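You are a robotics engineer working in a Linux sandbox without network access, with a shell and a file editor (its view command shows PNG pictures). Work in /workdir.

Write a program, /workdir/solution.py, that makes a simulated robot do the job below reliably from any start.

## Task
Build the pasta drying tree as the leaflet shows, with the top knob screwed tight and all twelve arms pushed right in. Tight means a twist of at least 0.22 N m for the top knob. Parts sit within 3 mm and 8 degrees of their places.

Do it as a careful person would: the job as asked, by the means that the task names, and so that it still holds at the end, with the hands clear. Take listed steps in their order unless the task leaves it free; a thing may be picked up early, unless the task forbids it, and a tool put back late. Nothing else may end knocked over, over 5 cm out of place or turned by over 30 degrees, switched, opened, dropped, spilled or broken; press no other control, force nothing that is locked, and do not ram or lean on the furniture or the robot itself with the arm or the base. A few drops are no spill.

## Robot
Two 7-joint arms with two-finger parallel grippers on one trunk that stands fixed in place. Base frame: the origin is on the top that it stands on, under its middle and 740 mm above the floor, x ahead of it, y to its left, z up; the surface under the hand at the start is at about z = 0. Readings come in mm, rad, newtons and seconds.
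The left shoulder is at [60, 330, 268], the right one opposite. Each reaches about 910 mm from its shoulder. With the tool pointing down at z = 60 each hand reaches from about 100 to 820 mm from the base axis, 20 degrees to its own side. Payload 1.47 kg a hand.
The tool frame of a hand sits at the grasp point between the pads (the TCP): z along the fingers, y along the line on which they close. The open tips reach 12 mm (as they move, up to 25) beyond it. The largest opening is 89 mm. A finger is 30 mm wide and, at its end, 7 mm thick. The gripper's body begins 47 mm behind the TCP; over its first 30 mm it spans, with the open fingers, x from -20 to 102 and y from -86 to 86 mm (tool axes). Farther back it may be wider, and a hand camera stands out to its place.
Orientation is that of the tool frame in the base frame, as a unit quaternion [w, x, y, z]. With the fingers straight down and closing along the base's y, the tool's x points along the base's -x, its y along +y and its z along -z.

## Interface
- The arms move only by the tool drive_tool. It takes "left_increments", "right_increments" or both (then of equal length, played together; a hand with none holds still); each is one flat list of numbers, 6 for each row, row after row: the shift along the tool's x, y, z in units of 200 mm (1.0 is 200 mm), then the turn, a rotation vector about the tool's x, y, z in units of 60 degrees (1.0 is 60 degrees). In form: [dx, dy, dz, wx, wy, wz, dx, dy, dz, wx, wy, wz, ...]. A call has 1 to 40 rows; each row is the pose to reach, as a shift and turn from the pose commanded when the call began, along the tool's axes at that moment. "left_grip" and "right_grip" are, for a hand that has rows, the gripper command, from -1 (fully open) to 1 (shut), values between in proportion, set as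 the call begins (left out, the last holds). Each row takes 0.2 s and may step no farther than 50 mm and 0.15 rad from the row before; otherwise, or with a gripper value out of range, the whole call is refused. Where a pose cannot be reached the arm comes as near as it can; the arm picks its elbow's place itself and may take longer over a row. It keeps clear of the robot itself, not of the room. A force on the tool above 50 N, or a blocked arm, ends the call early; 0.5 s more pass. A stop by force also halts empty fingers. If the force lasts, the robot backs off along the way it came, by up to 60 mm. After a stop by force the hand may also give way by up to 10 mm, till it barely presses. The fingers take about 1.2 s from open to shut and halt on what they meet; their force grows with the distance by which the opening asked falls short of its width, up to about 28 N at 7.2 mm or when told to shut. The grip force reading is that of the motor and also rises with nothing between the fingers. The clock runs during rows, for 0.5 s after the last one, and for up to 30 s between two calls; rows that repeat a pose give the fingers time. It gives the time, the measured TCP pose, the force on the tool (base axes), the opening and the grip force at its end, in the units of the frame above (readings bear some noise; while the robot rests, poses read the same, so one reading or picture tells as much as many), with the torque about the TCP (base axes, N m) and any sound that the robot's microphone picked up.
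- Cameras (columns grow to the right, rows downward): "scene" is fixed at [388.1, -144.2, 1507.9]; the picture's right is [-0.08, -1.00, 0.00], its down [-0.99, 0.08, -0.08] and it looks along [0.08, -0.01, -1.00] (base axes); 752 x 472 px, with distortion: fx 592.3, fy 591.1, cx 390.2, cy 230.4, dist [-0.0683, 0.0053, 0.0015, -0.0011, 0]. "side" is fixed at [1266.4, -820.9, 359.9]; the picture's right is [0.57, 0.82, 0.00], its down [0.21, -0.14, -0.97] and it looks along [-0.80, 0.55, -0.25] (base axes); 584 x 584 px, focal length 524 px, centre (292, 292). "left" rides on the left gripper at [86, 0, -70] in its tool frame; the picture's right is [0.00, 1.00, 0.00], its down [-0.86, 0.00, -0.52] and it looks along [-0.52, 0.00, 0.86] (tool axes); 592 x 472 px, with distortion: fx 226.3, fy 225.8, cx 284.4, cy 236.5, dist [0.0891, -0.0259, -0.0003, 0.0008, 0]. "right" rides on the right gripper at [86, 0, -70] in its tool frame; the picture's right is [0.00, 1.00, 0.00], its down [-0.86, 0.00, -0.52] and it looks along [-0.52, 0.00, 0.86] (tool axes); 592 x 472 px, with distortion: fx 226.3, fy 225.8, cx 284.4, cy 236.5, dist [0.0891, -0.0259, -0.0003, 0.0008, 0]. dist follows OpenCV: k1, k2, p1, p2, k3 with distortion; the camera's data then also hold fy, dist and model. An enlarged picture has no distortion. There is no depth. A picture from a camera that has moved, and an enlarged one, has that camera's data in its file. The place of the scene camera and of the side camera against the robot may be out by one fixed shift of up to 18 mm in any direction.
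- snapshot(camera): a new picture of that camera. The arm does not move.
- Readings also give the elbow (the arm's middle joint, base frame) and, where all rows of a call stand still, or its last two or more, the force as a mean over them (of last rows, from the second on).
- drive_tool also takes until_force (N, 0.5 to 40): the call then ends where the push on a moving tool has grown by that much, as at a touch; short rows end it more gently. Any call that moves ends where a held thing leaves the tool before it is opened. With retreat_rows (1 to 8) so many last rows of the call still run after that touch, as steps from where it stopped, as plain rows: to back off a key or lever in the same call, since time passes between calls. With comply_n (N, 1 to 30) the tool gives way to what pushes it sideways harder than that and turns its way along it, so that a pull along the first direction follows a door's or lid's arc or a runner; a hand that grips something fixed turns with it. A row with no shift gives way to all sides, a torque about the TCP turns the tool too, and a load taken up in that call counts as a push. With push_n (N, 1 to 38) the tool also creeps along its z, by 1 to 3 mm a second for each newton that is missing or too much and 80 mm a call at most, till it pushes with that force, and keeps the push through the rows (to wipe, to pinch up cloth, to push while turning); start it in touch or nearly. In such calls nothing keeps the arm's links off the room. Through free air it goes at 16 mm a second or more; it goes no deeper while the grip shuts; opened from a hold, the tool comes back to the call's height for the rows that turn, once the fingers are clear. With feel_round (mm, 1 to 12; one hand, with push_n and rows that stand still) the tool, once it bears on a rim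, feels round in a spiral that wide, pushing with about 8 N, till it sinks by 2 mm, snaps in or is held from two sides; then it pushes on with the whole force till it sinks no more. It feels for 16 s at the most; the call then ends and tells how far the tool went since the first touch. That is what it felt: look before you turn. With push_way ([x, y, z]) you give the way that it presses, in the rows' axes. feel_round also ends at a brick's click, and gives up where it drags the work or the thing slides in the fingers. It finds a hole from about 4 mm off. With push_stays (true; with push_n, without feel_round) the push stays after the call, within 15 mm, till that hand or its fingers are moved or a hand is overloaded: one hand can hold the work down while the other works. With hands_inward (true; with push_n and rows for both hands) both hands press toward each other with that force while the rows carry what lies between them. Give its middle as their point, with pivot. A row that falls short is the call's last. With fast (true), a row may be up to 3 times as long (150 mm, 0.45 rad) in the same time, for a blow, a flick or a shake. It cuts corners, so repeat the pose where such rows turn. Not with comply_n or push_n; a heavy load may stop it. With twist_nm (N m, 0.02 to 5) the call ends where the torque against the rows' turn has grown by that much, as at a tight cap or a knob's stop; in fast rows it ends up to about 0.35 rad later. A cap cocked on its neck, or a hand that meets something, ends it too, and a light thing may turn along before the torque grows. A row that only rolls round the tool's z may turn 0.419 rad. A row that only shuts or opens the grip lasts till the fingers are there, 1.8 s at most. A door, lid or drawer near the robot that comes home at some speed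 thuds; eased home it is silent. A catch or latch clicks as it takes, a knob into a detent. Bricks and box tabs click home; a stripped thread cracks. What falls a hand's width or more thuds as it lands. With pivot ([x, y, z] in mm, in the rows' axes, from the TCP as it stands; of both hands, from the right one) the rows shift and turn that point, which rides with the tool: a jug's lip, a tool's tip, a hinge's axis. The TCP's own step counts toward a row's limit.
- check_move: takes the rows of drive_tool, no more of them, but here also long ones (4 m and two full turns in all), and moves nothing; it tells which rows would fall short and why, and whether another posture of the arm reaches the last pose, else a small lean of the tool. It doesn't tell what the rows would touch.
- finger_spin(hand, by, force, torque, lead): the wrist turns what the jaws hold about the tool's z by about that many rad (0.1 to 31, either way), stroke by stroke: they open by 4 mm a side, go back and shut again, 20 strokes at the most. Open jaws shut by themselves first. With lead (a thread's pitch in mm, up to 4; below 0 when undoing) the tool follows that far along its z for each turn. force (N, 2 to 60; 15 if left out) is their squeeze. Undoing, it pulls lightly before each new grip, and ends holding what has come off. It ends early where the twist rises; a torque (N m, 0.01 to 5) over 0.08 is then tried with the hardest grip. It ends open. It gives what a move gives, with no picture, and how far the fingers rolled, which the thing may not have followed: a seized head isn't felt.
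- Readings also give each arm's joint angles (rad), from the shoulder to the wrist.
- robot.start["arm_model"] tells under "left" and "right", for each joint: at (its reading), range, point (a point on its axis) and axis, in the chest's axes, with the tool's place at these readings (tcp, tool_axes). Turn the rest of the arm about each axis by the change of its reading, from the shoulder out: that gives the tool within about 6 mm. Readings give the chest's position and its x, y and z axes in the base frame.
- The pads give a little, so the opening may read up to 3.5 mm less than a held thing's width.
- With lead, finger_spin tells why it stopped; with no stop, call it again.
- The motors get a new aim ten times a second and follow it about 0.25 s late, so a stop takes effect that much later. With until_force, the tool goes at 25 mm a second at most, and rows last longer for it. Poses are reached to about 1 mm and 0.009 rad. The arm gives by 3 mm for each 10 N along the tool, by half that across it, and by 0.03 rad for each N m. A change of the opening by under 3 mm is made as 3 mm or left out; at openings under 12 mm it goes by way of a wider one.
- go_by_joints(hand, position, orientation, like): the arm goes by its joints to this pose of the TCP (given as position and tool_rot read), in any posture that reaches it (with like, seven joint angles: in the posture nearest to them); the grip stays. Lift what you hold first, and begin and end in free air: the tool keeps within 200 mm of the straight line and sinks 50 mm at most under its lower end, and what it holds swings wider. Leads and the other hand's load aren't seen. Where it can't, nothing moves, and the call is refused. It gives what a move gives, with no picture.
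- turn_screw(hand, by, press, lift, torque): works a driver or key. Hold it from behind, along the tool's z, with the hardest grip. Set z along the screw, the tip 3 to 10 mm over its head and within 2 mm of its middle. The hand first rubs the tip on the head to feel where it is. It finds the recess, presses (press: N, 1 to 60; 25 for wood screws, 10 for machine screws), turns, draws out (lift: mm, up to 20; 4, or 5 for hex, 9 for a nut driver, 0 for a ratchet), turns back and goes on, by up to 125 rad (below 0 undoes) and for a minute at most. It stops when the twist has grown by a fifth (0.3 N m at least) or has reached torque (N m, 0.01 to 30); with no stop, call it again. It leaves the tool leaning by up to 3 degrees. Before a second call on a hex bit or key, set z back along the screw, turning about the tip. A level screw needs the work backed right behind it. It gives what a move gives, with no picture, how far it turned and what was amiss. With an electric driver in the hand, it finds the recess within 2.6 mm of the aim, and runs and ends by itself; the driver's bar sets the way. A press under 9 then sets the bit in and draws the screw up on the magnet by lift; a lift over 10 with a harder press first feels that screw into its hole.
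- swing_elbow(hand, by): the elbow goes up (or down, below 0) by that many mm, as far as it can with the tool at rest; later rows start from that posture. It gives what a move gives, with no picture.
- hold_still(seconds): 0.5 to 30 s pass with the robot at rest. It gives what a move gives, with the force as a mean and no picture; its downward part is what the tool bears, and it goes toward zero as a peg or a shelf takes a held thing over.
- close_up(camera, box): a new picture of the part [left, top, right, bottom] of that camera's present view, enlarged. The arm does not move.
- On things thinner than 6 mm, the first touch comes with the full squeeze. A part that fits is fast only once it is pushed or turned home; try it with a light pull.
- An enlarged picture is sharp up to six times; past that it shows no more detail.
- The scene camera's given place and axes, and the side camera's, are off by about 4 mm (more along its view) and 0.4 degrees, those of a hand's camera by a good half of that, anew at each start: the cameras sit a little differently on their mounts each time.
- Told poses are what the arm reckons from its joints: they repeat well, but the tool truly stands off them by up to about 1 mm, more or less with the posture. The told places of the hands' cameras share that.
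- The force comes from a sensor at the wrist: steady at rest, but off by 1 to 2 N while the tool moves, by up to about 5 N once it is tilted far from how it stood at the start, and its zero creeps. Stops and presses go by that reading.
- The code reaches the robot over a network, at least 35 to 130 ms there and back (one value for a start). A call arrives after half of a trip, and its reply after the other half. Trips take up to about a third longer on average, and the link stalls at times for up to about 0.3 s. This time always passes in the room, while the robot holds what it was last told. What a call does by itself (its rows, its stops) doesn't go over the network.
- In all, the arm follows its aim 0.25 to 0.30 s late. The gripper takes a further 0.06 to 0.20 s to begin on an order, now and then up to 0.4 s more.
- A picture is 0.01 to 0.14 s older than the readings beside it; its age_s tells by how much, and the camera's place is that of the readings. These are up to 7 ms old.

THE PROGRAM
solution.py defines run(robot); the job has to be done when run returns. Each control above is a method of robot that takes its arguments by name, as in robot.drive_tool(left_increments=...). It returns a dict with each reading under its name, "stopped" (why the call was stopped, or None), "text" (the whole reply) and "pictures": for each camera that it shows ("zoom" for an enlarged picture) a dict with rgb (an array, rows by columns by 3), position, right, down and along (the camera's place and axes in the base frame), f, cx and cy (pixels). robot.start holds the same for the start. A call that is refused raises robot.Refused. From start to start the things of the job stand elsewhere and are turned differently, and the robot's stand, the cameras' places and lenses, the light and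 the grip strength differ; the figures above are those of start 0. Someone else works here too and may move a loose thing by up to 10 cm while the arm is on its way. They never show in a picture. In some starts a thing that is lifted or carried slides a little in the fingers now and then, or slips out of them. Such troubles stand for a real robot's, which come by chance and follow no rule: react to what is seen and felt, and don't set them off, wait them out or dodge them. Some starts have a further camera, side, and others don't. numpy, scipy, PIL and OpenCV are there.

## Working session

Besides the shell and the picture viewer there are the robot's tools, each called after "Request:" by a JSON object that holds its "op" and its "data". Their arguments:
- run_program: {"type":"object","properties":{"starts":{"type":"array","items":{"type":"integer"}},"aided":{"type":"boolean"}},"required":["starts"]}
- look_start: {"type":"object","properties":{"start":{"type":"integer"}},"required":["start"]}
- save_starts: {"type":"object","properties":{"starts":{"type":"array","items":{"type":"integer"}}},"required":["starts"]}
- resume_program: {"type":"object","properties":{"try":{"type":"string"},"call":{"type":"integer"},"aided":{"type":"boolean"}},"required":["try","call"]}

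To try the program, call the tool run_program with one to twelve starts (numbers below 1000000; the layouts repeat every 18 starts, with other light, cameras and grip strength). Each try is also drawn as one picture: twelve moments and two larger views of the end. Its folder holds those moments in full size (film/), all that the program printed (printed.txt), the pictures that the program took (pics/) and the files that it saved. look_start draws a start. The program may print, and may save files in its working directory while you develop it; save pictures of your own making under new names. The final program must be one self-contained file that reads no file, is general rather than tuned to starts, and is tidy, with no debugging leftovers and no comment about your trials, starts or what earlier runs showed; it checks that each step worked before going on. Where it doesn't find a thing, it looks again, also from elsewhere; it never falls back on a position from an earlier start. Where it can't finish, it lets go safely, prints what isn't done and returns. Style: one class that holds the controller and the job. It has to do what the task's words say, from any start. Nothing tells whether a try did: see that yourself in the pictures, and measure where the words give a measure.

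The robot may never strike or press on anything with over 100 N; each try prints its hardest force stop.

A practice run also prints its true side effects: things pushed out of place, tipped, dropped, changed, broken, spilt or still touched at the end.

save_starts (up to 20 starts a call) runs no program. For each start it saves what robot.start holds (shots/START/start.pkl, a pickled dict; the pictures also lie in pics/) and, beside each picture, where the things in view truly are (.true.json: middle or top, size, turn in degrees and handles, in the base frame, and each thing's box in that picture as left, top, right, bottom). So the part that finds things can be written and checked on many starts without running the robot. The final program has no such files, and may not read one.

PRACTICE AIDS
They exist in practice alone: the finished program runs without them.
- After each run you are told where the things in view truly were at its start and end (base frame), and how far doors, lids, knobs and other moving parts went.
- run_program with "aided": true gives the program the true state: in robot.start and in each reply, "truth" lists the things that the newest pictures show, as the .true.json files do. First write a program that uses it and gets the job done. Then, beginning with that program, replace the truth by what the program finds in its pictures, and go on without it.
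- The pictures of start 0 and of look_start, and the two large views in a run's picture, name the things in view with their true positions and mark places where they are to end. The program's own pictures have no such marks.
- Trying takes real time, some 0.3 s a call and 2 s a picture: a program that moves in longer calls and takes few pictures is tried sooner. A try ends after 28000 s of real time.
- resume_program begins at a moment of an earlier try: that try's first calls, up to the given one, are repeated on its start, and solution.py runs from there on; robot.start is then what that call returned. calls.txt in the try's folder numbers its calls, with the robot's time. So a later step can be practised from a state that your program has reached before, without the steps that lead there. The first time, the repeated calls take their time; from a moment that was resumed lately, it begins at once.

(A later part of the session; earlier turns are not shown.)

View /workdir/runs/036_start1016/film.png

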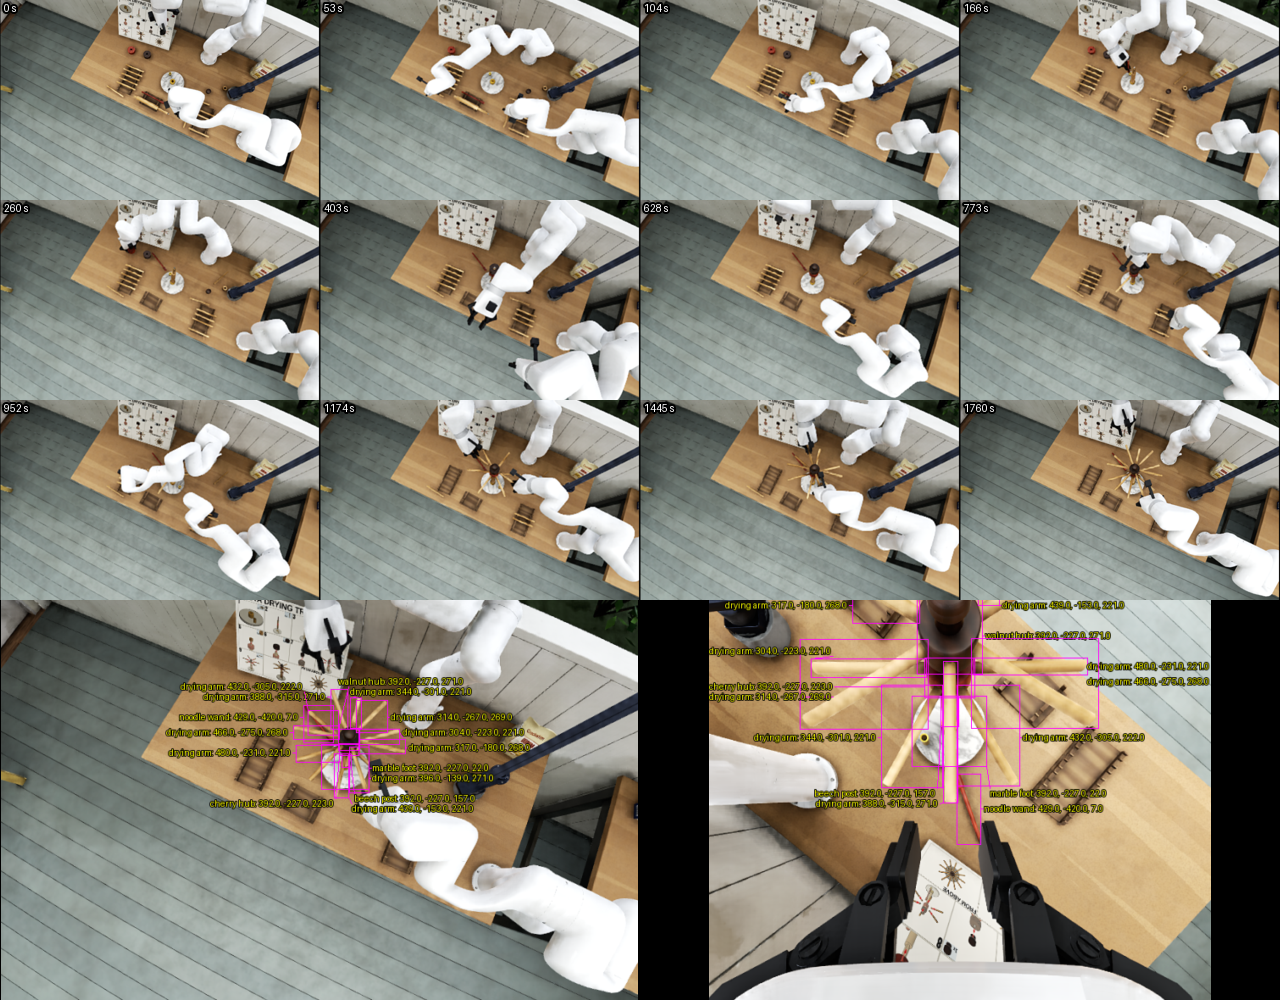

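```bash
cd /workdir; sed -n '85,135p' runs/036_start1016/calls.txt | tr '\n' ';'; echo; ls runs/036_start1016/pics | head -60 | tr '\n' ' '; echo; ls runs/036_start1026/pics | tr '\n' ' '; grep -h "stands wand" runs/03[2-5]_start*/log.txt | cut -c1-140
```

```text
85 133.3 s drive_tool;86 134.6 s drive_tool;87 134.7 s close_up;88 136.9 s go_by_joints;89 138.8 s go_by_joints;90 140.9 s go_by_joints;91 142.0 s go_by_joints;92 143.2 s drive_tool;93 143.4 s close_up;94 145.0 s drive_tool;95 148.4 s drive_tool;96 150.3 s drive_tool;97 151.6 s drive_tool;98 152.8 s drive_tool;99 154.9 s go_by_joints;100 156.8 s go_by_joints;101 158.8 s go_by_joints;102 160.5 s drive_tool;103 160.6 s close_up;104 161.8 s drive_tool;105 163.5 s drive_tool;106 164.8 s drive_tool;107 166.3 s drive_tool;108 167.4 s drive_tool;109 168.4 s drive_tool;110 169.5 s drive_tool;111 170.6 s drive_tool;112 171.7 s drive_tool;113 172.7 s drive_tool;114 173.8 s drive_tool;115 174.8 s drive_tool;116 175.9 s drive_tool;117 177.3 s drive_tool;118 178.4 s drive_tool;119 179.5 s drive_tool;120 180.5 s drive_tool;121 181.6 s drive_tool;122 182.6 s drive_tool;123 183.7 s drive_tool;124 184.9 s drive_tool;125 185.9 s drive_tool;126 187.0 s drive_tool;127 188.0 s drive_tool;128 189.2 s drive_tool;129 190.4 s drive_tool;130 191.4 s drive_tool;131 192.5 s drive_tool;132 193.5 s drive_tool;133 194.6 s drive_tool;134 195.7 s drive_tool;135 196.8 s drive_tool;
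000_left.json 000_left.png 000_right.json 000_right.png 000_scene.json 000_scene.png 000_side.json 000_side.png 002_left.json 002_left.png 003_right.json 003_right.png 004_left.json 004_left.png 006_left.json 006_left.png 007_right.json 007_right.png 010_right.json 010_right.png 018_right.json 018_right.png 020_right.json 020_right.png 021_zoom.json 021_zoom.png 027_right.json 027_right.png 030_right.json 030_right.png 031_zoom.json 031_zoom.png 037_zoom.json 037_zoom.png 043_zoom.json 043_zoom.png 048_zoom.json 048_zoom.png 053_zoom.json 053_zoom.png 066_zoom.json 066_zoom.png 080_zoom.json 080_zoom.png 094_zoom.json 094_zoom.png 107_zoom.json 107_zoom.png 1092_zoom.json 1092_zoom.png 1093_zoom.json 1093_zoom.png 1095_zoom.json 1095_zoom.png 1096_zoom.json 1096_zoom.png 1128_zoom.json 1128_zoom.png 1136_zoom.json 1136_zoom.png 
000_left.json 000_left.png 000_right.json 000_right.png 000_scene.json 000_scene.png 000_side.json 000_side.png 002_left.json 002_left.png 003_right.json 003_right.png 004_left.json 004_left.png 006_left.json 006_left.png 007_right.json 007_right.png 010_right.json 010_right.png 030_left.json 030_left.png 032_left.json 032_left.png 033_zoom.json 033_zoom.png 036_right.json 036_right.png 038_right.json 038_right.png 039_zoom.json 039_zoom.png 045_zoom.json 045_zoom.png 050_right.json 050_right.png 053_right.json 053_right.png 054_zoom.json 054_zoom.png 063_left.json 063_left.png 065_left.json 065_left.png 066_zoom.json 066_zoom.png 076_right.json 076_right.png 078_right.json 078_right.png 079_zoom.json 079_zoom.png 096_right.json 096_right.png 098_right.json 098_right.png 099_zoom.json 099_zoom.png 107_right.json 107_right.png 109_right.json 109_right.png 110_zoom.json 110_zoom.png 114_left.json 114_left.png 116_left.json 116_left.png 117_zoom.json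 117_zoom.png 121_right.json 121_right.png 123_right.json 123_right.png 124_zoom.json 124_zoom.png 129_zoom.json 129_zoom.png 140_zoom.json 140_zoom.png 151_zoom.json 151_zoom.png 163_zoom.json 163_zoom.png 173_zoom.json 173_zoom.png 178_zoom.json 178_zoom.png 189_zoom.json 189_zoom.png 237_zoom.json 237_zoom.png 241_zoom.json 241_zoom.png 251_zoom.json 251_zoom.png 270_zoom.json 270_zoom.png 282_zoom.json 282_zoom.png 296_left.json 296_left.png 298_left.json 298_left.png 299_zoom.json 299_zoom.png 302_left.json 302_left.png 304_left.json 304_left.png 305_zoom.json 305_zoom.png 308_left.json 308_left.png 310_left.json 310_left.png 311_zoom.json 311_zoom.png 313_left.json 313_left.png 315_left.json 315_left.png 316_zoom.json 316_zoom.png 318_left.json 318_left.png 321_left.json 321_left.png 322_zoom.json 322_zoom.png 325_right.json 325_right.png 327_right.json 327_right.png 328_zoom.json 328_zoom.png 345_right.json 345_right.png 347_right.json 347_right.png 348_zoom.json 348_zoom.png 355_left.json 355_left.png 357_left.json 357_left.png 358_zoom.json 358_zoom.png 360_right.json 360_right.png 362_right.json 362_right.png 363_zoom.json 363_zoom.png 366_right.json 366_right.png 368_right.json 368_right.png 369_zoom.json 369_zoom.png 372_right.json 372_right.png 374_right.json 374_right.png 375_zoom.json 375_zoom.png 378_left.json 378_left.png 380_left.json 380_left.png 381_zoom.json 381_zoom.png 383_left.json 383_left.png 385_left.json 385_left.png 386_zoom.json 386_zoom.png 389_right.json 389_right.png 391_right.json 391_right.png 392_zoom.json 392_zoom.png 394_left.json 394_left.png 396_left.json 396_left.png 397_zoom.json 397_zoom.png 403_right.json 403_right.png 405_right.json 405_right.png 406_zoom.json 406_zoom.png 408_left.json 408_left.png 410_left.json 410_left.png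 411_zoom.json 411_zoom.png 413_left.json 413_left.png 415_left.json 415_left.png 416_zoom.json 416_zoom.png 419_right.json 419_right.png 421_right.json 421_right.png 422_zoom.json 422_zoom.png 430_left.json 430_left.png 432_left.json 432_left.png 433_zoom.json 433_zoom.png 438_right.json 438_right.png 440_right.json 440_right.png 441_zoom.json 441_zoom.png 446_left.json 446_left.png 448_left.json 448_left.png 449_zoom.json 449_zoom.png 454_right.json 454_right.png 456_right.json 456_right.png 457_zoom.json 457_zoom.png 460_left.json 460_left.png 462_left.json 462_left.png 463_zoom.json 463_zoom.png 470_right.json 470_right.png 472_right.json 472_right.png 473_zoom.json 473_zoom.png 485_right.json 485_right.png 487_right.json 487_right.png 488_zoom.json 488_zoom.png 490_right.json 490_right.png 492_right.json 492_right.png 493_zoom.json 493_zoom.png 497_right.json 497_right.png 499_right.json 499_right.png 500_zoom.json 500_zoom.png 503_left.json 503_left.png 505_left.json 505_left.png 506_zoom.json 506_zoom.png 508_left.json 508_left.png 510_left.json 510_left.png 511_zoom.json 511_zoom.png 513_right.json 513_right.png 515_right.json 515_right.png 516_zoom.json 516_zoom.png 520_right.json 520_right.png 522_right.json 522_right.png 523_zoom.json 523_zoom.png 527_right.json 527_right.png 529_right.json 529_right.png 530_zoom.json 530_zoom.png 536_right.json 536_right.png 538_right.json 538_right.png 539_zoom.json 539_zoom.png 542_left.json 542_left.png 544_left.json 544_left.png 545_zoom.json 545_zoom.png 548_left.json 548_left.png 550_left.json 550_left.png 551_zoom.json 551_zoom.png 569_right.json 569_right.png 571_right.json 571_right.png 572_zoom.json 572_zoom.png 577_left.json 577_left.png 579_left.json 579_left.png 580_zoom.json 580_zoom.png 586_right.json 586_right.png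 588_right.json 588_right.png 589_zoom.json 589_zoom.png 592_right.json 592_right.png 594_right.json 594_right.png 595_zoom.json 595_zoom.png 598_right.json 598_right.png 600_right.json 600_right.png 601_zoom.json 601_zoom.png 608_right.json 608_right.png 610_zoom.json 610_zoom.png 619_left.json 619_left.png 621_left.json 621_left.png 622_zoom.json 622_zoom.png 628_left.json 628_left.png 630_left.json 630_left.png 631_zoom.json 631_zoom.png 634_left.json 634_left.png 636_left.json 636_left.png 637_zoom.json 637_zoom.png 640_right.json 640_right.png 642_right.json 642_right.png 643_zoom.json 643_zoom.png 647_right.json 647_right.png 649_right.json 649_right.png 650_zoom.json 650_zoom.png 655_right.json 655_right.png 657_right.json 657_right.png 658_zoom.json 658_zoom.png 663_left.json 663_left.png 665_left.json 665_left.png 666_zoom.json 666_zoom.png 673_right.json 673_right.png 675_zoom.json 675_zoom.png 679_right.json 679_right.png 681_right.json 681_right.png 682_zoom.json 682_zoom.png 686_right.json 686_right.png 688_right.json 688_right.png 689_zoom.json 689_zoom.png 692_right.json 692_right.png 694_right.json 694_right.png 695_zoom.json 695_zoom.png 701_left.json 701_left.png 703_left.json 703_left.png 704_zoom.json 704_zoom.png 711_right.json 711_right.png 713_right.json 713_right.png 714_zoom.json 714_zoom.png 718_left.json 718_left.png 720_left.json 720_left.png 721_zoom.json 721_zoom.png 723_right.json 723_right.png 725_right.json 725_right.png 726_zoom.json 726_zoom.png 132 202 stands wand [5.55 3.07 0.39] [ 1.26 -0.99 -0.  ] [0.79]
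79 114 stands wand [ 5.34  3.3  -0.39] [ 0.08 -0.82  0.  ] [0.76]
95 139 stands wand [ 3.5   4.99 -0.39] [-0.1  -0.16  0.  ] [0.85]
129 204 stands wand [ 2.82  4.41 -1.09] [ 0.65 -0.5   0.  ] [0.81]
151 251 stands wand [1.42 3.72 0.44] [ 0.8  -0.52  0.  ] [0.86]
113 186 stands wand [ 0.35 -1.31 -0.14] [-1.18  0.13  0.  ] [0.88]
136 204 stands wand [ 1.64  6.75 -0.23] [0.83 0.02 0.  ] [0.82]
158 247 stands wand [4.23 2.95 0.17] [ 0.67 -0.76  0.  ] [0.86]
164 273 stands wand [ 1.53 -4.84 -0.19] [-1.29 -0.82  0.  ] [0.75]
170 270 stands wand [ 3.65 -5.61 -0.29] [-0.55 -0.68  0.  ] [0.88]
161 247 stands wand [ 5.29 -2.58  0.17] [-0.48 -1.33 -0.  ] [0.86]
99 141 stands wand [ 4.29 -3.99  0.11] [-0.74  0.09 -0.  ] [0.84]
148 217 stands wand [ 3.41 -5.06 -0.16] [-0.73 -0.31  0.  ] [0.84]
209 338 stands wand [ 4.68 -1.68  0.04] [-0.59 -1.14  0.  ] [0.88]
124 180 stands wand [ 5.34 -2.53  0.28] [-0.38 -0.83  0.  ] [0.88]
124 166 stands wand [4.71 2.7  0.05] [-0.15 -0.6   0.  ] [0.83]
120 179 stands wand [2.48 4.65 0.23] [-0.1  -0.57 -0.  ] [0.84]
107 155 stands wand [ 1.58  6.35 -0.02] [ 0.58  0.01 -0.  ] [0.84]
136 223 stands wand [ 4.75 -4.3  -1.08] [0.26 0.12 0.  ] [0.74]
93 133 stands wand [ 5.92 -1.44 -0.14] [-0.53 -0.4  -0.01] [0.73]
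172 269 stands wand [ 1.42 -4.26  0.17] [-0.61 -0.59  0.  ] [0.86]
183 303 stands wand [ 2.9  -1.51 -2.92] [-0.34 -1.03  0.  ] [0.81]
136 215 stands wand [ 3.35 -4.43 -0.31] [-1.1  -0.07 -0.  ] [0.86]
99 153 stands wand [ 3.37 -5.81  0.21] [-1.66  0.81 -0.01] [0.86]
187 296 stands wand [ 1.98 -2.21 -2.02] [-0.94 -0.49  0.  ] [0.81]
166 249 stands wand [ 2.98 -3.8  -0.04] [-0.82 -0.19  0.  ] [0.91]
91 132 stands wand [ 6.01 -0.48 -0.45] [-1.22 -0.38 -0.02] [0.77]
```

View /workdir/runs/036_start1026/film.png

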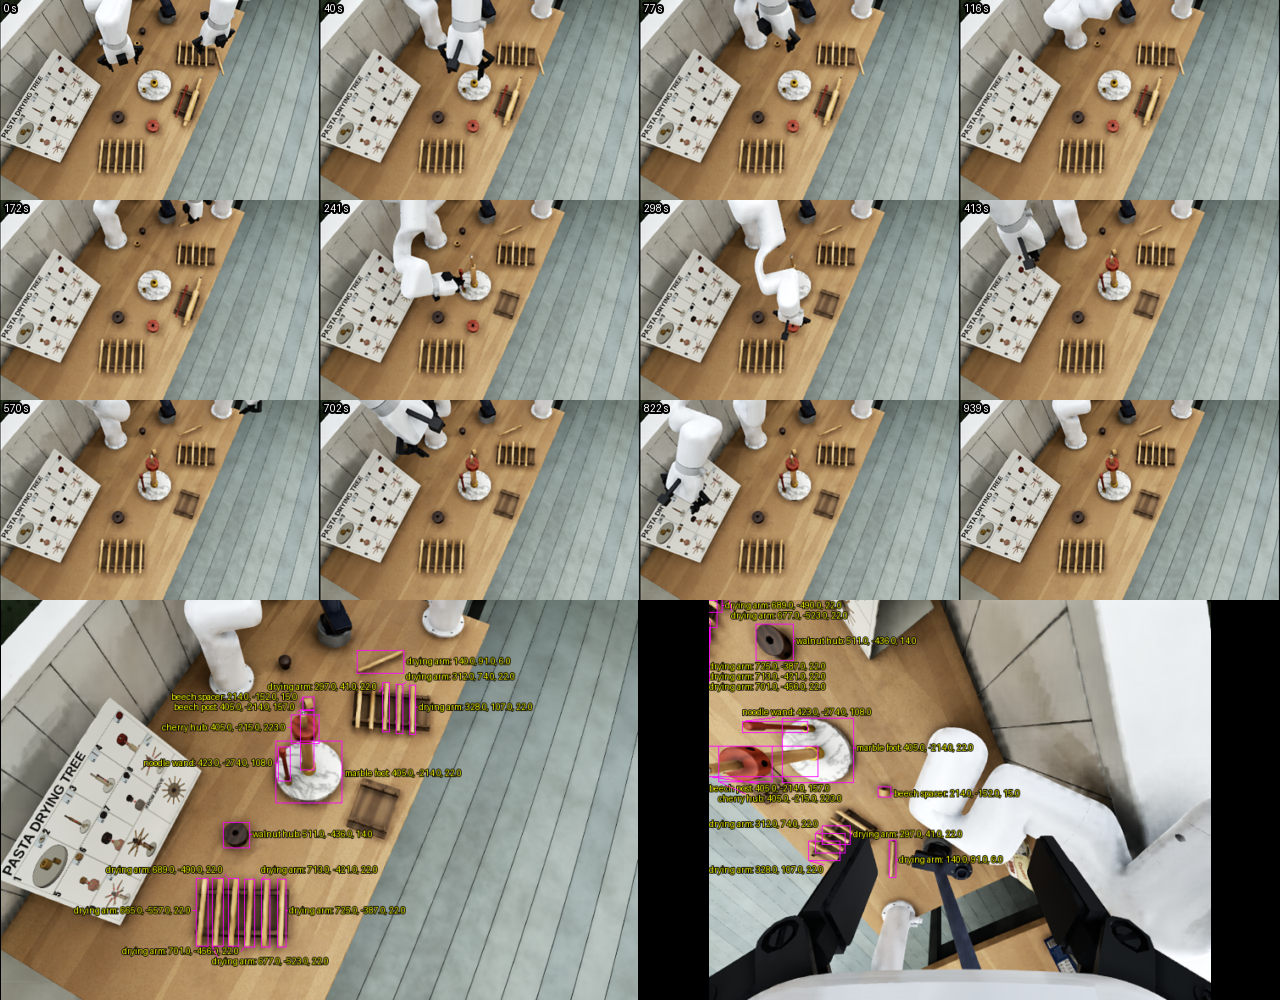

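```bash
cd /workdir; sed -n 1,169p src/e_see.py; sed -n 1,83p src/c_find.py; sed -n 127,175p src/c_find.py
```

```text
    # ----- seeing

    def picture(self, hand, points=None):
        """A picture by a hand's camera: a whole one, or one enlarged around some points."""
        if points is None:
            picture = self.lens[hand] = self.call('snapshot', camera=hand)['pictures'][hand]
        else:
            at = pixels(dict(self.lens[hand], eye=self.tool(hand) @ self.mount[hand]), points)
            size = np.array(self.lens[hand]['rgb'].shape[1::-1])
            half = np.clip(np.ptp(at, axis=0) / 2 + 14, 42, size / 2)
            centre = np.clip((at.max(0) + at.min(0)) / 2, half, size - half)
            box = np.rint(np.r_[centre - half, centre + half]).tolist()
            picture = self.call('close_up', camera=hand, box=box)['pictures']['zoom']
        half, tip = self.opening(hand) / 2, fingertip(self.opening(hand))
        fingers = np.array([(x, side * y, z, r) for side in (1, -1) for x, y, z, r in
                            [(x, half + 7, tip - back, 8.5) for x in (-7, 7) for back in range(4, 46, 6)]
                            + [(0, half + 18, tip - 52, 20), (0, half / 2 + 46, -48, 22)]])
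        fingers[:, :3] = put(self.tool(hand), fingers[:, :3])
        arms = [self.as_capsules(h, self.joints(h))[:21 if h == hand else None, 3:] for h in HANDS]
        blue_cast = np.float32([0, 0, max(0, WOOD - np.median(self.warmths[hand]))])
        return dict(picture, eye=self.tool(hand) @ self.mount.get(hand, CAMERA), blockers=np.vstack([fingers, beads(MAST), *arms]),
                    log=np.log(cv2.GaussianBlur(np.float32(picture['rgb']), (0, 0), .7) + 25) - blue_cast)

    def calibrate(self, hand):
        """Finds the camera's place on the hand from where it shows the open fingers."""
        pictures = [dict(self.picture(hand), eye=CAMERA, blockers=np.zeros((0, 4)))]
        x, share = fit(lambda x: [(FINGERS, shift(*x), picture) for picture in pictures], [2.5] * 3)
        self.log('calibrate', hand, x, share)  #D
        self.mount[hand] = shift(*-x) @ CAMERA
        if share.mean() < .7:
            self.rise([hand], 40)
            raise RuntimeError(f'the {hand} camera does not show the fingers clearly')

    def chart(self, hand, end):
        """Takes two pictures, here and at the pose end, and adds what they show to the map of the room."""
        first = self.picture(hand)
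        self.move({hand: end})
        if np.linalg.norm(self.tool(hand)[:3, 3] - end[:3, 3]) < 30:
            points = stereo(first, self.picture(hand))[::2]
            if self.tree is not None:
                points = points[np.linalg.norm((points - self.tree[:3, 3])[:, :2], axis=1) > 210]
            self.cloud = np.vstack([self.cloud, points])
            columns, rows = np.int32(pixels(first, points[np.abs(points[:, 2]) < 12][::30])).T
            self.warmths[hand].extend(np.log(first['rgb'][rows, columns] + 25.) @ (1, 0, -1))
            self.log('warmth', hand, np.median(self.warmths[hand]), len(rows))  #D
        for h in HANDS:
            for x, y, _, radius in np.vstack([self.as_capsules(h, self.joints(h))[8:, 3:], np.r_[SHOULDER[h], 130]]):
                self.known |= np.hypot(MAP[..., 0] - x, MAP[..., 1] - y) < radius + 15
        self.update_map()

    def update_map(self):
        heights = height_map(self.cloud, self.known)
        self.room = MAP_CELL * ndimage.distance_transform_edt(heights[..., None] <= np.arange(MAP_SHAPE[2]) * MAP_CELL)
        self.table = own_table(self.cloud) & (heights == 0) & (MAP[..., 0] > -250)

    def take_up_view(self, target, need):
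        """Brings a hand's camera high over a place, to see much of what is needed. Returns the hand and its two poses."""
        wanted = (need > .1 * need.max()) & (np.linalg.norm(MAP - target, axis=2) < 160)
        blockers, options = np.vstack([beads(MAST), beads(self.standing())]), []
        for hand in (hand for hand in HANDS if not self.held[hand]):
            inward = unit((SHOULDER[hand] + (350, 0, 0) - target) * (1, 1, 0))
            for aside, height in ((0, 600), (130, 560), (260, 520)):
                eye = target + aside * inward + height * UP
                hidden = need[wanted] @ ~unblocked(eye, MAP[wanted], blockers) / (need[wanted].sum() + 1e-9)
                for side in self.random.random() + np.arange(8) * 45 * DEG:
                    T = turn(*np.cross(-UP, unit(target - eye))) @ downward((0, 0, 0), side, 13 * DEG)
                    T = shift(*(eye - put(T, CAMERA[:3, 3]))) @ T
                    poses = [T @ shift(y=-90), T]
                    options.append((self.effort(hand, poses, floors=[330] * 2) + aside / 110 + 6 * hidden, hand, eye, poses))
        for hand in sorted(HANDS, key=lambda h: min([option[0] for option in options if option[1] == h], default=np.inf)):
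            cost, _, eye, poses = min((option for option in options if option[1] == hand), key=lambda option: option[0],
                                      default=(np.inf,) * 4)
            self.log('glance', target, hand, cost)  #D
            if cost < np.inf:
                cone = [np.r_[target, target + (eye - target) * part, radius] for part, radius in ((.3, 200), (.9, 60))]
                if self.try_reach(hand, poses, cone, floors=[330] * 2):
                    return hand, poses
        return None, None

    def glance(self, need):
        """Looks down on the place where a look is needed most, and notes the parts and the bare table there."""
        blurred = ndimage.gaussian_filter(need, 11)
        target = MAP[np.unravel_index(np.argmax(blurred), need.shape)]
        hand, poses = self.take_up_view(target, need)
        self.unseen[np.linalg.norm(MAP - target, axis=2) < 130] *= .4
        if not hand:
            return
        if self.opening(hand) < 85:
            self.grip([hand], 90)
        self.chart(hand, poses[1])
        corners = [(x, y, 100) for x in (-72, 72) for y in (-95, 8)]
        picture = self.picture(hand, put(self.tool(hand) @ self.mount[hand], corners))
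        picture['blockers'] = np.vstack([picture['blockers'], beads(self.standing())])
        names = [name for name in LOOKS if name not in self.fitted and (name != 'foot' or self.tree is None)]
        found = find_parts(picture, names, target, 420)
        self.log('  found', [(name, round(share, 2)) for name, _, share in found])  #D
        for name, T, share in found:
            resting = [0, .5, 1] if self.setbacks < 2 else [.5]
            if self.table[cells_under(put(T, np.outer(resting, UP) * length(name)))].all():
                self.note(name, T, share - .5 * (1 - unit(picture['eye'][:3, 3] - middle(name, T))[2]))
        seen = in_sight(picture, MAP) & (unit(MAP - picture['eye'][:3, 3])[..., 2] < -.75)
        self.unseen *= 1 - .9 * ndimage.uniform_filter(np.float32(ndimage.binary_erosion(seen, iterations=4)), 9)
        if (seen & self.table).sum() > 100:
            self.bare = np.where(seen, (self.bare + np.where(plain_cells(picture, seen & self.table), 1, -1)).clip(-2, 2), self.bare)

    def note(self, name, T, certainty):
        """Keeps a part in mind, unless a surer sighting contradicts it. The post, which may pass for an arm, yields to none."""
        def clashes(other, S, _):
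            if other == name != 'arm':
                return True
            core = np.linspace(*put(T, np.outer([.25, .75], UP) * length(name)), 9)
            return np.median(distance_from((other, S), core * (1, 1, 0))) < 9

        certainty -= .2 * sum(name == other and np.linalg.norm(at - middle(name, T)) < 15 for other, at in self.phantoms)
        rivals = [part for part in self.loose if clashes(*part)]
        if certainty > 0 and all(part[2] <= certainty or (name, part[0]) == ('post', 'arm') for part in rivals):
            self.forget(*(part for part in rivals if part[2] <= certainty and (name, part[0]) != ('arm', 'post')))
            self.loose.append((name, T, certainty))

    def forget(self, *parts):
        self.loose = [part for part in self.loose if not any(part is gone for gone in parts)]

    def suspect(self, place, radius):
        """Makes the next search begin around a place."""
        self.unseen = np.maximum(self.unseen, .2 + 40 * (np.linalg.norm((MAP - place)[..., :2], axis=2) < radius))

    def lacking(self, name, sure):
        """How many parts of a kind are neither in use nor known with more than some certainty."""
        known = sum(part[0] == name and part[2] > sure for part in self.loose)
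        known += sum(load[0] == name for load in self.held.values() if load)
        return (12 - len(self.arms) if name == 'arm' else 1) - known

    def examine_arms(self):
        """Looks closely at the arms that were sighted on their own, the likeliest first, till all twelve are known."""
        for part in sorted((part for part in self.loose if part[0] == 'arm' and part[2] <= 1), key=lambda part: -part[2]):
            if self.lacking('arm', 1) <= 0:
                self.forget(part)
                continue
            cost, hand, grip = self.best_take(part, True)
            if cost < np.inf:
                with suppress(RuntimeError):
                    self.hover(hand, part, grip)

    def search(self, names, looks, sure=0.):
        """Looks over the table till all parts of some kinds are known; tells whether they are.

        It looks first near the other parts, and where something lies that is not accounted for."""
        within = np.min([np.linalg.norm((MAP - SHOULDER[hand])[..., :2], axis=2) for hand in HANDS], 0)
        within = (within < 800) & (within > 110) & (capsule_gaps(MAP, MAST[:1]) > 10)
        for look in range(looks + 1):
            if 'arm' in names and (look == looks or self.lacking('arm', 0) <= 0):
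                self.examine_arms()
            if all(self.lacking(name, 1 if name == 'arm' else sure) <= 0 for name in names):
                return True
            if look < looks:
                known = np.vstack([self.standing(), *(capsule(*part[:2]) for part in self.loose if part[2] > .5), MAST[0]])
                gaps = capsule_gaps(MAP, known * (1, 1, 0, 1, 1, 0, 1))
                chance = (.1 + np.exp(-(gaps / 280) ** 2)) * np.where((self.bare > 0) | (gaps < 12), .1, 1)
                self.glance(self.unseen * chance * self.table * within)
        return False

    def find(self, name):
        """Returns what is known of a part. If it is not found, a false sighting may hide it: the next search starts afresh."""
        if not (self.search([name], 5, .55) or self.search([name], 4)):
            self.loose, self.phantoms = [part for part in self.loose if part[0] == 'arm' and self.racked(part[1])], []
            raise RuntimeError(f'the {name} is nowhere to be seen')
        return next(part for part in self.loose if part[0] == name)



def tint(picture, points):
    """Lightness, redness and blueness at some points, as logarithms."""
    red, green, blue = np.moveaxis(sample(picture['log'], pixels(picture, points)), -1, 0)
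    return np.stack([green, red - green, blue - green], -1)


def top_view(picture, middle, radius, height):
    """The tints of a level square in cells of 2 mm, which cells are seen well, and the cells' places."""
    span = np.arange(-radius, radius, 2.)
    places = np.stack([*np.meshgrid(middle[0] + span, middle[1] + span, indexing='ij'), np.full((len(span),) * 2, height)], -1)
    coarse = places[2::4, 2::4]
    seen = in_sight(picture, coarse) & (unit(coarse - picture['eye'][:3, 3])[..., 2] < -.62)
    return tint(picture, places), cv2.resize(np.uint8(seen), (len(span),) * 2, interpolation=cv2.INTER_NEAREST) > 0, places


def peaks(score, least, apart):
    """The highest local maxima of an array, highest first."""
    tops = np.argwhere((score > least) & (score == ndimage.maximum_filter(score, apart)))
    return sorted(map(tuple, tops), key=lambda index: -score[index])[:24]


def spot_rods(feature, seen, width, length, beside):
    """Cells and headings of the bars that stand out to both sides all along their length."""
    size, side = feature.shape[::-1], round(beside / 2)
    best, headings = np.zeros(feature.shape), np.zeros(feature.shape)
    for degrees in range(0, 180, 4):
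        M = cv2.getRotationMatrix2D((size[0] / 2, size[1] / 2), 90 - degrees, 1)
        turned = cv2.warpAffine(np.float32(np.dstack([feature, seen])), M, size)
        inner, outer = (cv2.blur(turned[..., 0], (7, n)) for n in (int(width / 8) * 2 + 1, 1))
        ridge = inner - np.maximum(np.roll(outer, side, 0), np.roll(outer, -side, 0))
        score = cv2.blur(np.tanh(1.5 * ridge) * turned[..., 1], (int(length / 4) * 2 + 1, 1))
        score = cv2.warpAffine(score, M, size, flags=cv2.WARP_INVERSE_MAP | cv2.INTER_LINEAR)
        headings[score > best] = degrees * DEG
        best = np.maximum(best, score)
    return [(cell, headings[cell]) for cell in peaks(ndimage.gaussian_filter(best, .7), .4, 9)]


def spot_discs(feature, seen, radii):
    """Cells in the middle of the discs that stand out nearly all round."""
    smooth = cv2.GaussianBlur(feature, (0, 0), .7 + radii[0] / 16)
    inner, outer = (np.array([np.roll(smooth, np.rint(heading(k * 30 * DEG)[:2] * r / 2).astype(int), (0, 1))
                              for k in range(12)]) for r in radii)
    return [(cell, 0.) for cell in peaks(np.sort(inner - outer, 0)[1:7].mean(0) * seen, .4, int(radii[1]))]


def bulk(name):
    """The two ends and the radius of a part's largest piece."""
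    return max(SHAPES[name]['solids'], key=lambda solid: (solid[1] - solid[0]) * solid[2] ** 2)[:3]


def length(name):
    return SHAPES[name]['solids'][-1][1]


def middle(name, T):
    return put(T, UP * length(name) / 2)


def farness(hand, part):
    """How much farther a loose part is from one shoulder than from the other."""
    return np.subtract(*(np.linalg.norm(middle(*part[:2]) - SHOULDER[h]) for h in (hand, OTHER[hand])))


def short_of(name, T, distance):
    """The tool's pose on its way to take a part at T: rods are neared from above, other parts along the fingers.

    A hand that leans far for an arm comes in at a slant, which keeps it under the arms of the tree."""
    back = 1 if name not in RODS else .65 * (name == 'arm' and T[2, 2] > -.8)
    return shift(z=(1 - back) * distance) @ T @ shift(z=-back * distance)


def capsule(name, T):
    """A capsule that roughly covers a part."""
    return np.r_[put(T, [4 * UP, (length(name) - 4) * UP]).ravel(), max(solid[2] for solid in SHAPES[name]['solids'])]


def envelope(tree, hubs):
    """Capsules for the whole trunk and for the circles on which the arms of so many hubs end."""
    rims = [put(tree, rim(158, False, 12)[0] + z * UP) for z in (223, 271)[:hubs]]
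    return np.vstack([capsule(name, tree @ SEATS[name]) for name in SEATS]
                     + [np.c_[ring, np.roll(ring, 1, 0), np.full(12, 8)] for ring in rims])
def rate_arms(sightings, eye):
    """Arms seen side by side lie in a rack, and their certainty goes above 1. A faint one on its own is doubtful."""
    def neighbours(A, B):
        across, _, along = np.abs(put(inv(A), middle('arm', B)) - 75 * UP)
        return np.abs(across - RACK_PITCH * np.array([1, 2])).min() < 4 and along < 12 and abs(A[:3, 2] @ B[:3, 0]) < .05

    raised = [(shift(*(middle('arm', T) - eye) * (T[2, 3] - 22) / (eye[2] - T[2, 3])) @ T, share) for _, T, share in sightings]
    return [('arm', A, share + .9) if any(neighbours(A, B) and max(share, other) > CLEAR for B, other in raised)
            else ('arm', T, share - .4 * (share < CLEAR)) for (_, T, share), (A, _) in zip(sightings, raised)]


def find_parts(picture, names, centre, radius):
    """Lists name, pose and certainty of the loose parts that a picture shows, around a point."""
    tints, seen, places = top_view(picture, centre, radius, 20.)
    eye, found = picture['eye'][:3, 3], []
    for name in (name for name in LOOKS if name in names):
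        weights, contrast, heights, radii, least = LOOKS[name]
        low, high, size = bulk(name)
        feature = np.float32(tints @ weights) / contrast
        spots = spot_rods(feature, seen, 2 * size, high - low, radii[1]) if name in RODS else spot_discs(feature, seen, radii)
        for cell, angle in spots:
            taken = np.array([capsule(other, T) for other, T, share in found if other != 'arm' or share > CLEAR])
            if len(taken) and capsule_gaps(places[cell][None], taken) < 4:
                continue
            guesses = []
            for height in heights:
                at = eye + (places[cell] - eye) * (eye[2] - height) / (eye[2] - 20)
                ways = (1,) if name == 'arm' else (1, -1)
                guesses += [level(at, way * heading(angle)) @ shift(z=-(low + high) / 2) for way in ways
                            ] if name in RODS else [shift(*at[:2])]
            if name == 'foot':
                ring = put(guesses[0], rim(62, False, 72)[0] + 36 * UP)
                yellow = ndimage.uniform_filter1d(-tint(picture, ring[None])[0, :, 2], 3, mode='wrap')
                guesses = [guesses[0] @ turn(z=(np.argmax(yellow) + .5) * 5 * DEG)]
            fits = []
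            for guess in (guess for guess in guesses if looks_like(picture, name, guess)):
                sigma = [2.2, 7, .04] if name in RODS else [5, 5, .05 if name == 'foot' else .3]
                x, share = fit(lambda x: [(SHAPES[name], lying(name, guess, x), picture)], sigma)
                T = lying(name, guess, x)
                fits += [(share[0], T)] * bool(looks_like(picture, name, T, name in RODS))
            share, T = max(fits, key=lambda f: f[0], default=(0, None))
            if share > least:
                around = outline(SHAPES[name], put(inv(T), eye))[0]
                shown = in_sight(picture, put(T, np.vstack([around, UP * [[-8], [length(name) + 8]]]))).mean()
                if shown > (.999 if name in RODS + ('foot',) else .6):
                    found.append((name, T, share - .6 * (1 - shown)))
    return [part for part in found if part[0] != 'arm'] + rate_arms([part for part in found if part[0] == 'arm'], eye)
```

```bash
cd /workdir; grep -n -E "close_up|snapshot" runs/036_start1016/calls.txt | sed -n 10,24p | tr '\n' ';'; echo; ls runs/036_start1016/pics/*.png | sed 's/.*\///' | sort -n | sed -n 16,30p | tr '\n' ' '; python3 - <<'E'
import cv2,numpy as np
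def sheet(run,names,out,h=520):
    a=[cv2.imread(f'runs/{run}/pics/{n}.png') for n in names]
    a=[cv2.resize(x,(int(x.shape[1]*h/x.shape[0]),h)) for x in a]
    for x,n in zip(a,names): cv2.putText(x,n,(5,20),0,.6,(0,255,0),2)
    cv2.imwrite(out,np.hstack(a))
sheet('036_start1016',['053_zoom','066_zoom','080_zoom','094_zoom'],'tmp/w1016.png')
sheet('036_start1026',['270_zoom','282_zoom','299_zoom','305_zoom'],'tmp/w1026.png',420)
E
```

```text
23:23 30.6 s snapshot;25:25 32.6 s snapshot;26:26 33.4 s close_up;31:31 43.9 s close_up;36:36 50.9 s close_up;40:40 55.8 s close_up;44:44 61.7 s close_up;54:54 78.0 s close_up;65:65 96.5 s close_up;76:76 119.4 s close_up;87:87 134.7 s close_up;93:93 143.4 s close_up;103:103 160.6 s close_up;175:175 247.9 s close_up;178:178 251.7 s close_up;
031_zoom.png 037_zoom.png 043_zoom.png 048_zoom.png 053_zoom.png 066_zoom.png 080_zoom.png 094_zoom.png 107_zoom.png 114_zoom.png 126_zoom.png 206_zoom.png 209_zoom.png 221_zoom.png 234_zoom.png 
```

View /workdir/tmp/w1016.png

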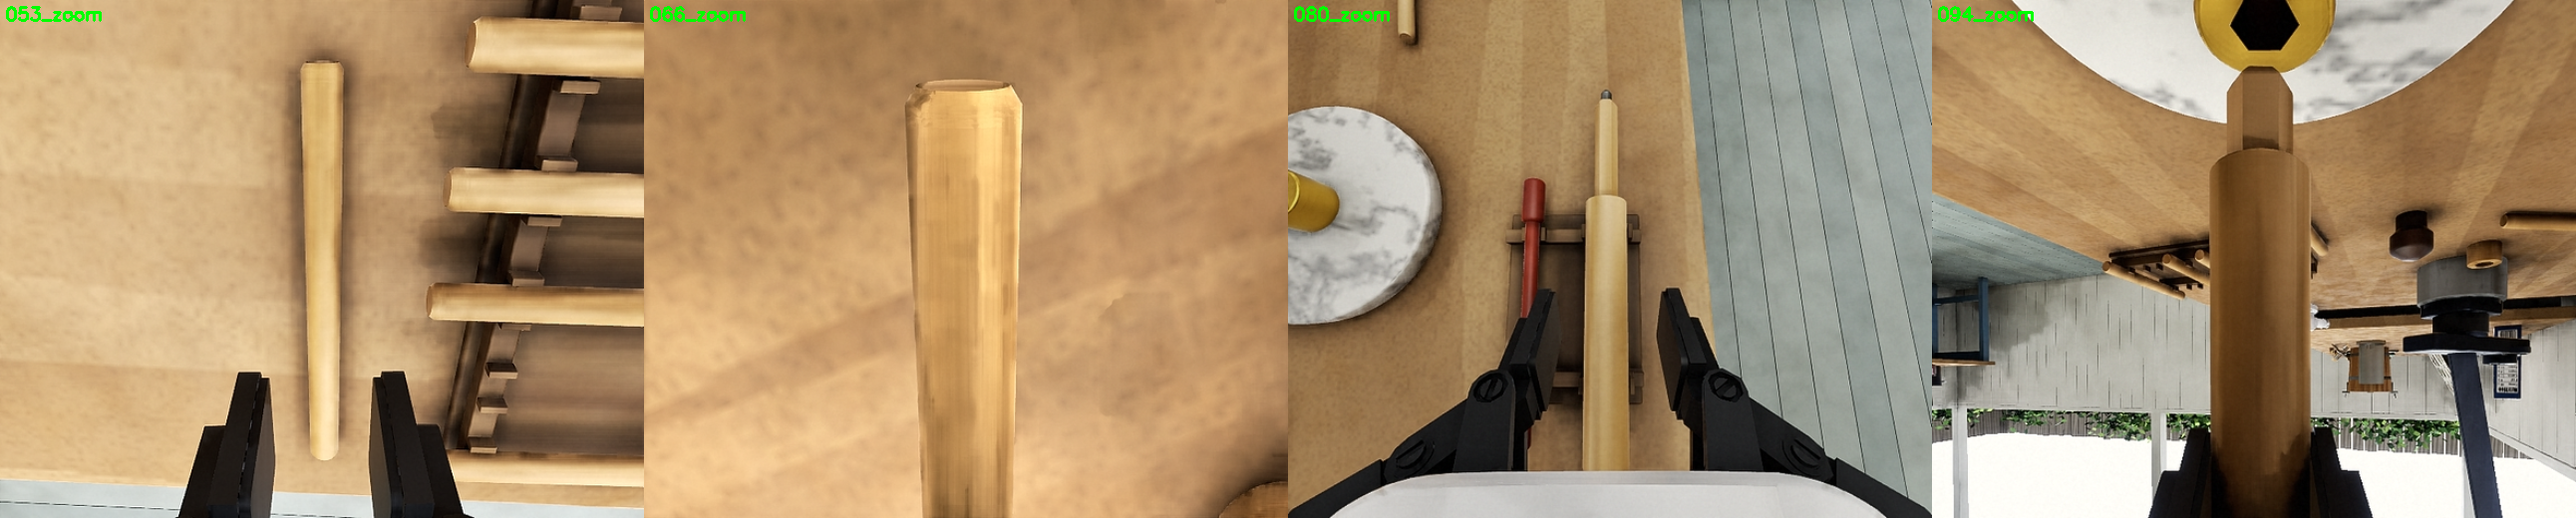

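View /workdir/tmp/w1026.png

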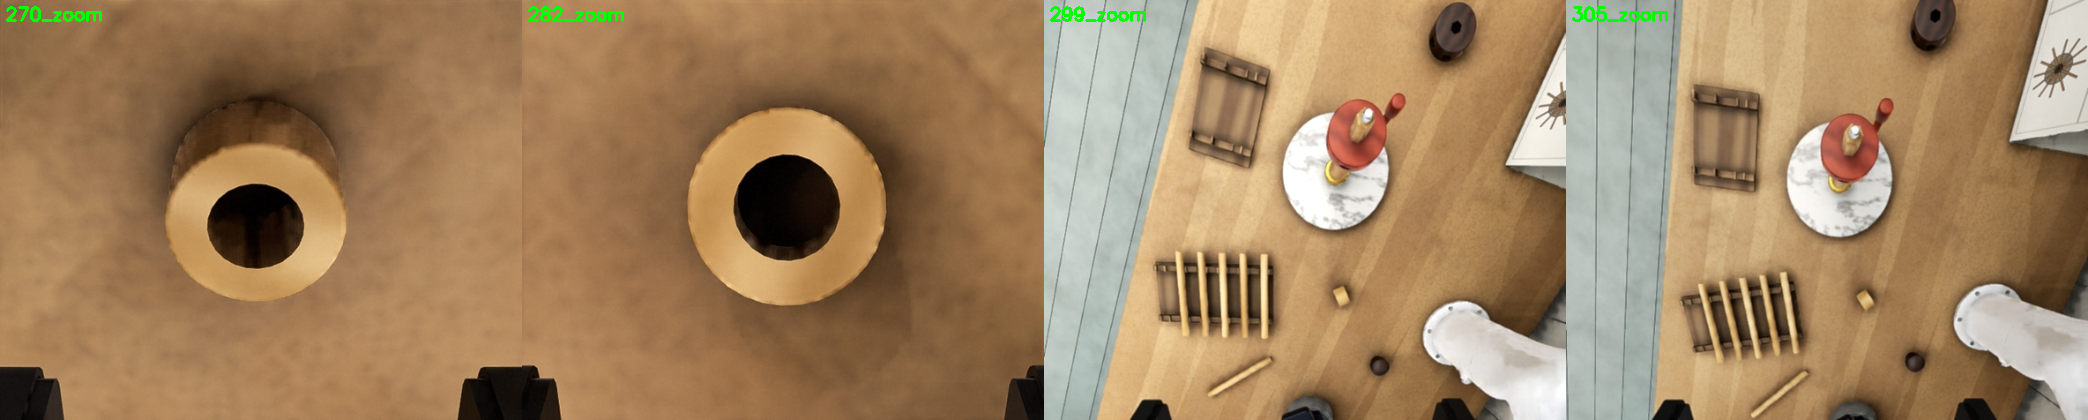

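```bash
cd /workdir; python3 - <<'E'
import cv2,numpy as np
def sheet(run,names,out,h=520):
    a=[cv2.imread(f'runs/{run}/pics/{n}.png') for n in names]
    a=[cv2.resize(x,(int(x.shape[1]*h/x.shape[0]),h)) for x in a]
    for x,n in zip(a,names): cv2.putText(x,n,(5,20),0,.6,(0,255,0),2)
    cv2.imwrite(out,np.hstack(a))
sheet('036_start1016',['114_zoom','126_zoom','206_zoom'],'tmp/w1016.png',620)
E
cat runs/036_start1016/pics/206_zoom.json; sed -n '166,178p' runs/036_start1016/calls.txt | tr '\n' ';'; sed -n 40,175p src/d_robot.py
```

```text
{"position": [456.0, -457.4, 155.6], "right": [-0.9274, -0.3739, 0.0097], "down": [-0.0789, 0.2209, 0.9721], "along": [-0.3657, 0.9007, -0.2344], "f": 469.3, "cx": 291.7, "cy": 250.6, "age_s": 0.024}166 237.3 s drive_tool;167 238.3 s drive_tool;168 239.4 s drive_tool;169 240.5 s drive_tool;170 241.9 s drive_tool;171 243.6 s drive_tool;172 245.1 s drive_tool;173 246.5 s drive_tool;174 247.8 s drive_tool;175 247.9 s close_up;176 249.8 s go_by_joints;177 251.6 s drive_tool;178 251.7 s close_up;        return reply

    def tool(self, hand):
        w, x, y, z = self.now[hand + '_tool_rot']
        return pose(self.now[hand + '_position'], Rotation.from_quat([x, y, z, w]).as_matrix())

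    def joints(self, hand):
        return np.array(self.now[hand + '_joint angles'])

    def force(self, hand):
        return np.array(self.now[hand + '_force'])

    def opening(self, hand):
        return self.now[hand + '_opening']

    def drive(self, rows, width=None, **options):
        """Plays equally long lists of tool poses, one for each hand given; tells whether they ran to their end."""
        for first in range(0, len(next(iter(rows.values()))), 40):
            arguments = dict(options)
            for hand, poses in rows.items():
                steps = [offset(inv(self.tool(hand)) @ T) / np.repeat([200, 60 * DEG], 3) for T in poses[first:first + 40]]
                arguments[hand + '_increments'] = np.ravel(steps).tolist()
                if width is not None:
                    arguments[hand + '_grip'] = float(np.clip(1 - width / 44.6, -1, 1))
            reply = self.call('drive_tool', **arguments)
            if reply['stopped'] or 'out of reach' in reply['text']:
                return False
        return True

    def move(self, goals, step=25., rest=1, **options):
        """Moves the tools straight to their goals, then rests for some rows."""
        ways = {hand: offset(inv(self.tool(hand)) @ T) for hand, T in goals.items()}
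        n = 1 + int(max(max(np.linalg.norm(v[:3]) / step, np.linalg.norm(v[3:]) / .1) for v in ways.values()))
        rows = {hand: [self.tool(hand) @ nudge(v * min(i / n, 1)) for i in range(1, n + 1 + rest)] for hand, v in ways.items()}
        for hand in (hand for hand in goals if np.linalg.norm(ways[hand][:3]) > 20):
            self.steer_elbow(hand, rows[hand])
        return self.drive(rows, **options)

    def go(self, goals, step=25., **options):
        """A move that has to arrive."""
        self.move(goals, step, **options)
        for hand, T in goals.items():
            if np.abs(offset(inv(T) @ self.tool(hand)) * np.repeat([1, 100], 3)).max() > 5:
                self.dead_ends.append((hand, self.joints(hand)))
                raise RuntimeError(f'the {hand} hand did not get to its place')

    def rise(self, hands, height, step=25., **options):
        return self.move({hand: shift(z=height) @ self.tool(hand) for hand in hands}, step, 0, **options)

    def grip(self, hands, width, rest=0):
        self.drive({hand: [self.tool(hand)] * (1 + rest) for hand in hands}, width)

    def lower(self, hand, goal, force, careful=(0, 12)):
        """Goes to goal till the tool meets something, slowest within the given distances from it; tells if it got there."""
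        start, rows = self.tool(hand), []
        way = offset(inv(goal) @ start)
        whole = left = np.linalg.norm(way[:3])
        while left > 0:
            left = max(0, left - (2 if careful[0] <= left - 2 <= careful[1] else 5))
            rows.append(goal @ nudge(way * left / whole))
        return self.drive({hand: rows + [goal]}, until_force=force)

    def tare(self, hands):
        self.grip(hands, None, 2)
        self.zero.update({hand: self.force(hand) for hand in hands})

    def press(self, frames, holds, force, floor=-np.inf):
        """Feeds parts into holes in short steps, giving way sideways, till they push with a force; below 0 it pulls.

        Each hand's frame has z out of its hole, and its hold is the part's pose in the tool frame. Two hands are
        kept in balance. It also ends where the sum of the parts' z sinks to floor. Returns these z and the pushes."""
        hands = list(frames)
        for step in range(40):
            errors = np.array([offset(inv(frames[hand]) @ self.tool(hand) @ holds[hand]) for hand in hands])
            felt = np.array([(self.force(hand) - self.zero[hand]) @ frames[hand][:3, :3] for hand in hands])
            heights, pushes = errors[:, 2], felt[:, 2]
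            self.log('   ', force, errors[:, :3].ravel().round(1), np.degrees(errors[:, 3:]).ravel().round(1), felt.ravel().round(1))  #D
            if step == 0:
                first = heights
            if force > 0:
                drifts = pushes.min() > 25 and np.ptp(heights - first) > 8
                there = pushes.min() > force - 1 or heights.sum() < floor or np.abs(felt[:, :2]).max() > 12 or drifts
            else:
                there = pushes.max() < force + 1 or (heights - first).max() > 24
            if there or (step and self.now['stopped']):
                break
            advance = np.clip(.55 * (np.clip(force, pushes.max() - 7, pushes.min() + 4) - pushes), -4, 2.2)
            if force > 0 and pushes.min() < .8:
                advance = np.where(pushes > 1.4, .55 * (1.4 - pushes), advance)
            if force > 0 and pushes.max() < 2:
                advance[heights < heights.max() - 4] = 0
                advance /= 5 if np.abs(errors[:, :2]).max() > 1.2 and step % 3 < 2 else 1
            slack = np.sign(felt[:, :2]) * np.maximum(np.abs(felt[:, :2]) - .6, 0) * (pushes < 8)[:, None]
            rows = {}
            for hand, error, aside, ahead in zip(hands, errors, .25 * slack, advance):
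                goal = nudge(np.r_[.4 * error[:2] + aside, error[2] - ahead, .4 * error[3:]])
                rows[hand] = [frames[hand] @ goal @ inv(holds[hand])] * 2
                frames[hand] = frames[hand] @ shift(*aside)
            self.drive(rows)
        return heights, pushes

    # ----- keeping clear

    def balls(self, hand, Q, width=None, load=None):
        """Centres and radii of balls that cover the arm, its fingers and what they carry."""
        half = (self.opening(hand) if width is None else width) / 2
        fingers = [(7, 0, side * y, z, r) for side in (1, -1)
                   for y, z, r in ((half + 3, 6, 16), (half + 16, -22, 20), (half / 2 + 36, -48, 20))]
        table = np.vstack([ARM_BALLS * [1, 1, MIRROR[hand][0], 1, 1], fingers])
        load = load or self.held[hand]
        if load:
            name, hold = load
            shell = cover(name)
            table = np.vstack([table, np.c_[np.full(len(shell), 7), put(hold, shell[:, :3]), shell[:, 3]]])
        P, R = link_frames(hand, Q)
        link = table[:, 0].astype(int)
        return P[:, link] + np.einsum('nkij,kj->nki', R[:, link], table[:, 1:4]), table[:, 4]

    def as_capsules(self, hand, q, **hand_state):
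        centres, radii = self.balls(hand, q, **hand_state)
        return np.c_[centres[0], centres[0], radii]

    def clearance(self, hand, Q, things, other, floor=45., working=False, **hand_state):
        """The least gap of each posture to the room, the things, the other arm and the arm's own root.

        At work the fingers and their load may come close to the table and the things."""
        centres, radii = self.balls(hand, Q, **hand_state)
        body = len(ARM_BALLS)
        near = slice(4, body if working else None)
        gaps = [capsule_gaps(centres[:, 4:], other) - radii[4:] - 15,
                capsule_gaps(centres[:, 4:], MAST) - radii[4:] - (0 if working else 8),
                capsule_gaps(centres[:, near], things) - radii[near] if len(things) else np.full((len(centres), 1), 999.),
                centres[:, near, 2][:, 5:] - radii[near][5:] - floor,
                (np.linalg.norm(centres[:, 17:, None] - centres[:, None, :9], axis=3) - radii[17:, None]
                 - radii[:9]).min(2) - 10]
        return np.min([gap.min(1) for gap in gaps + [self.room_gaps(centres, radii)]], 0)
```

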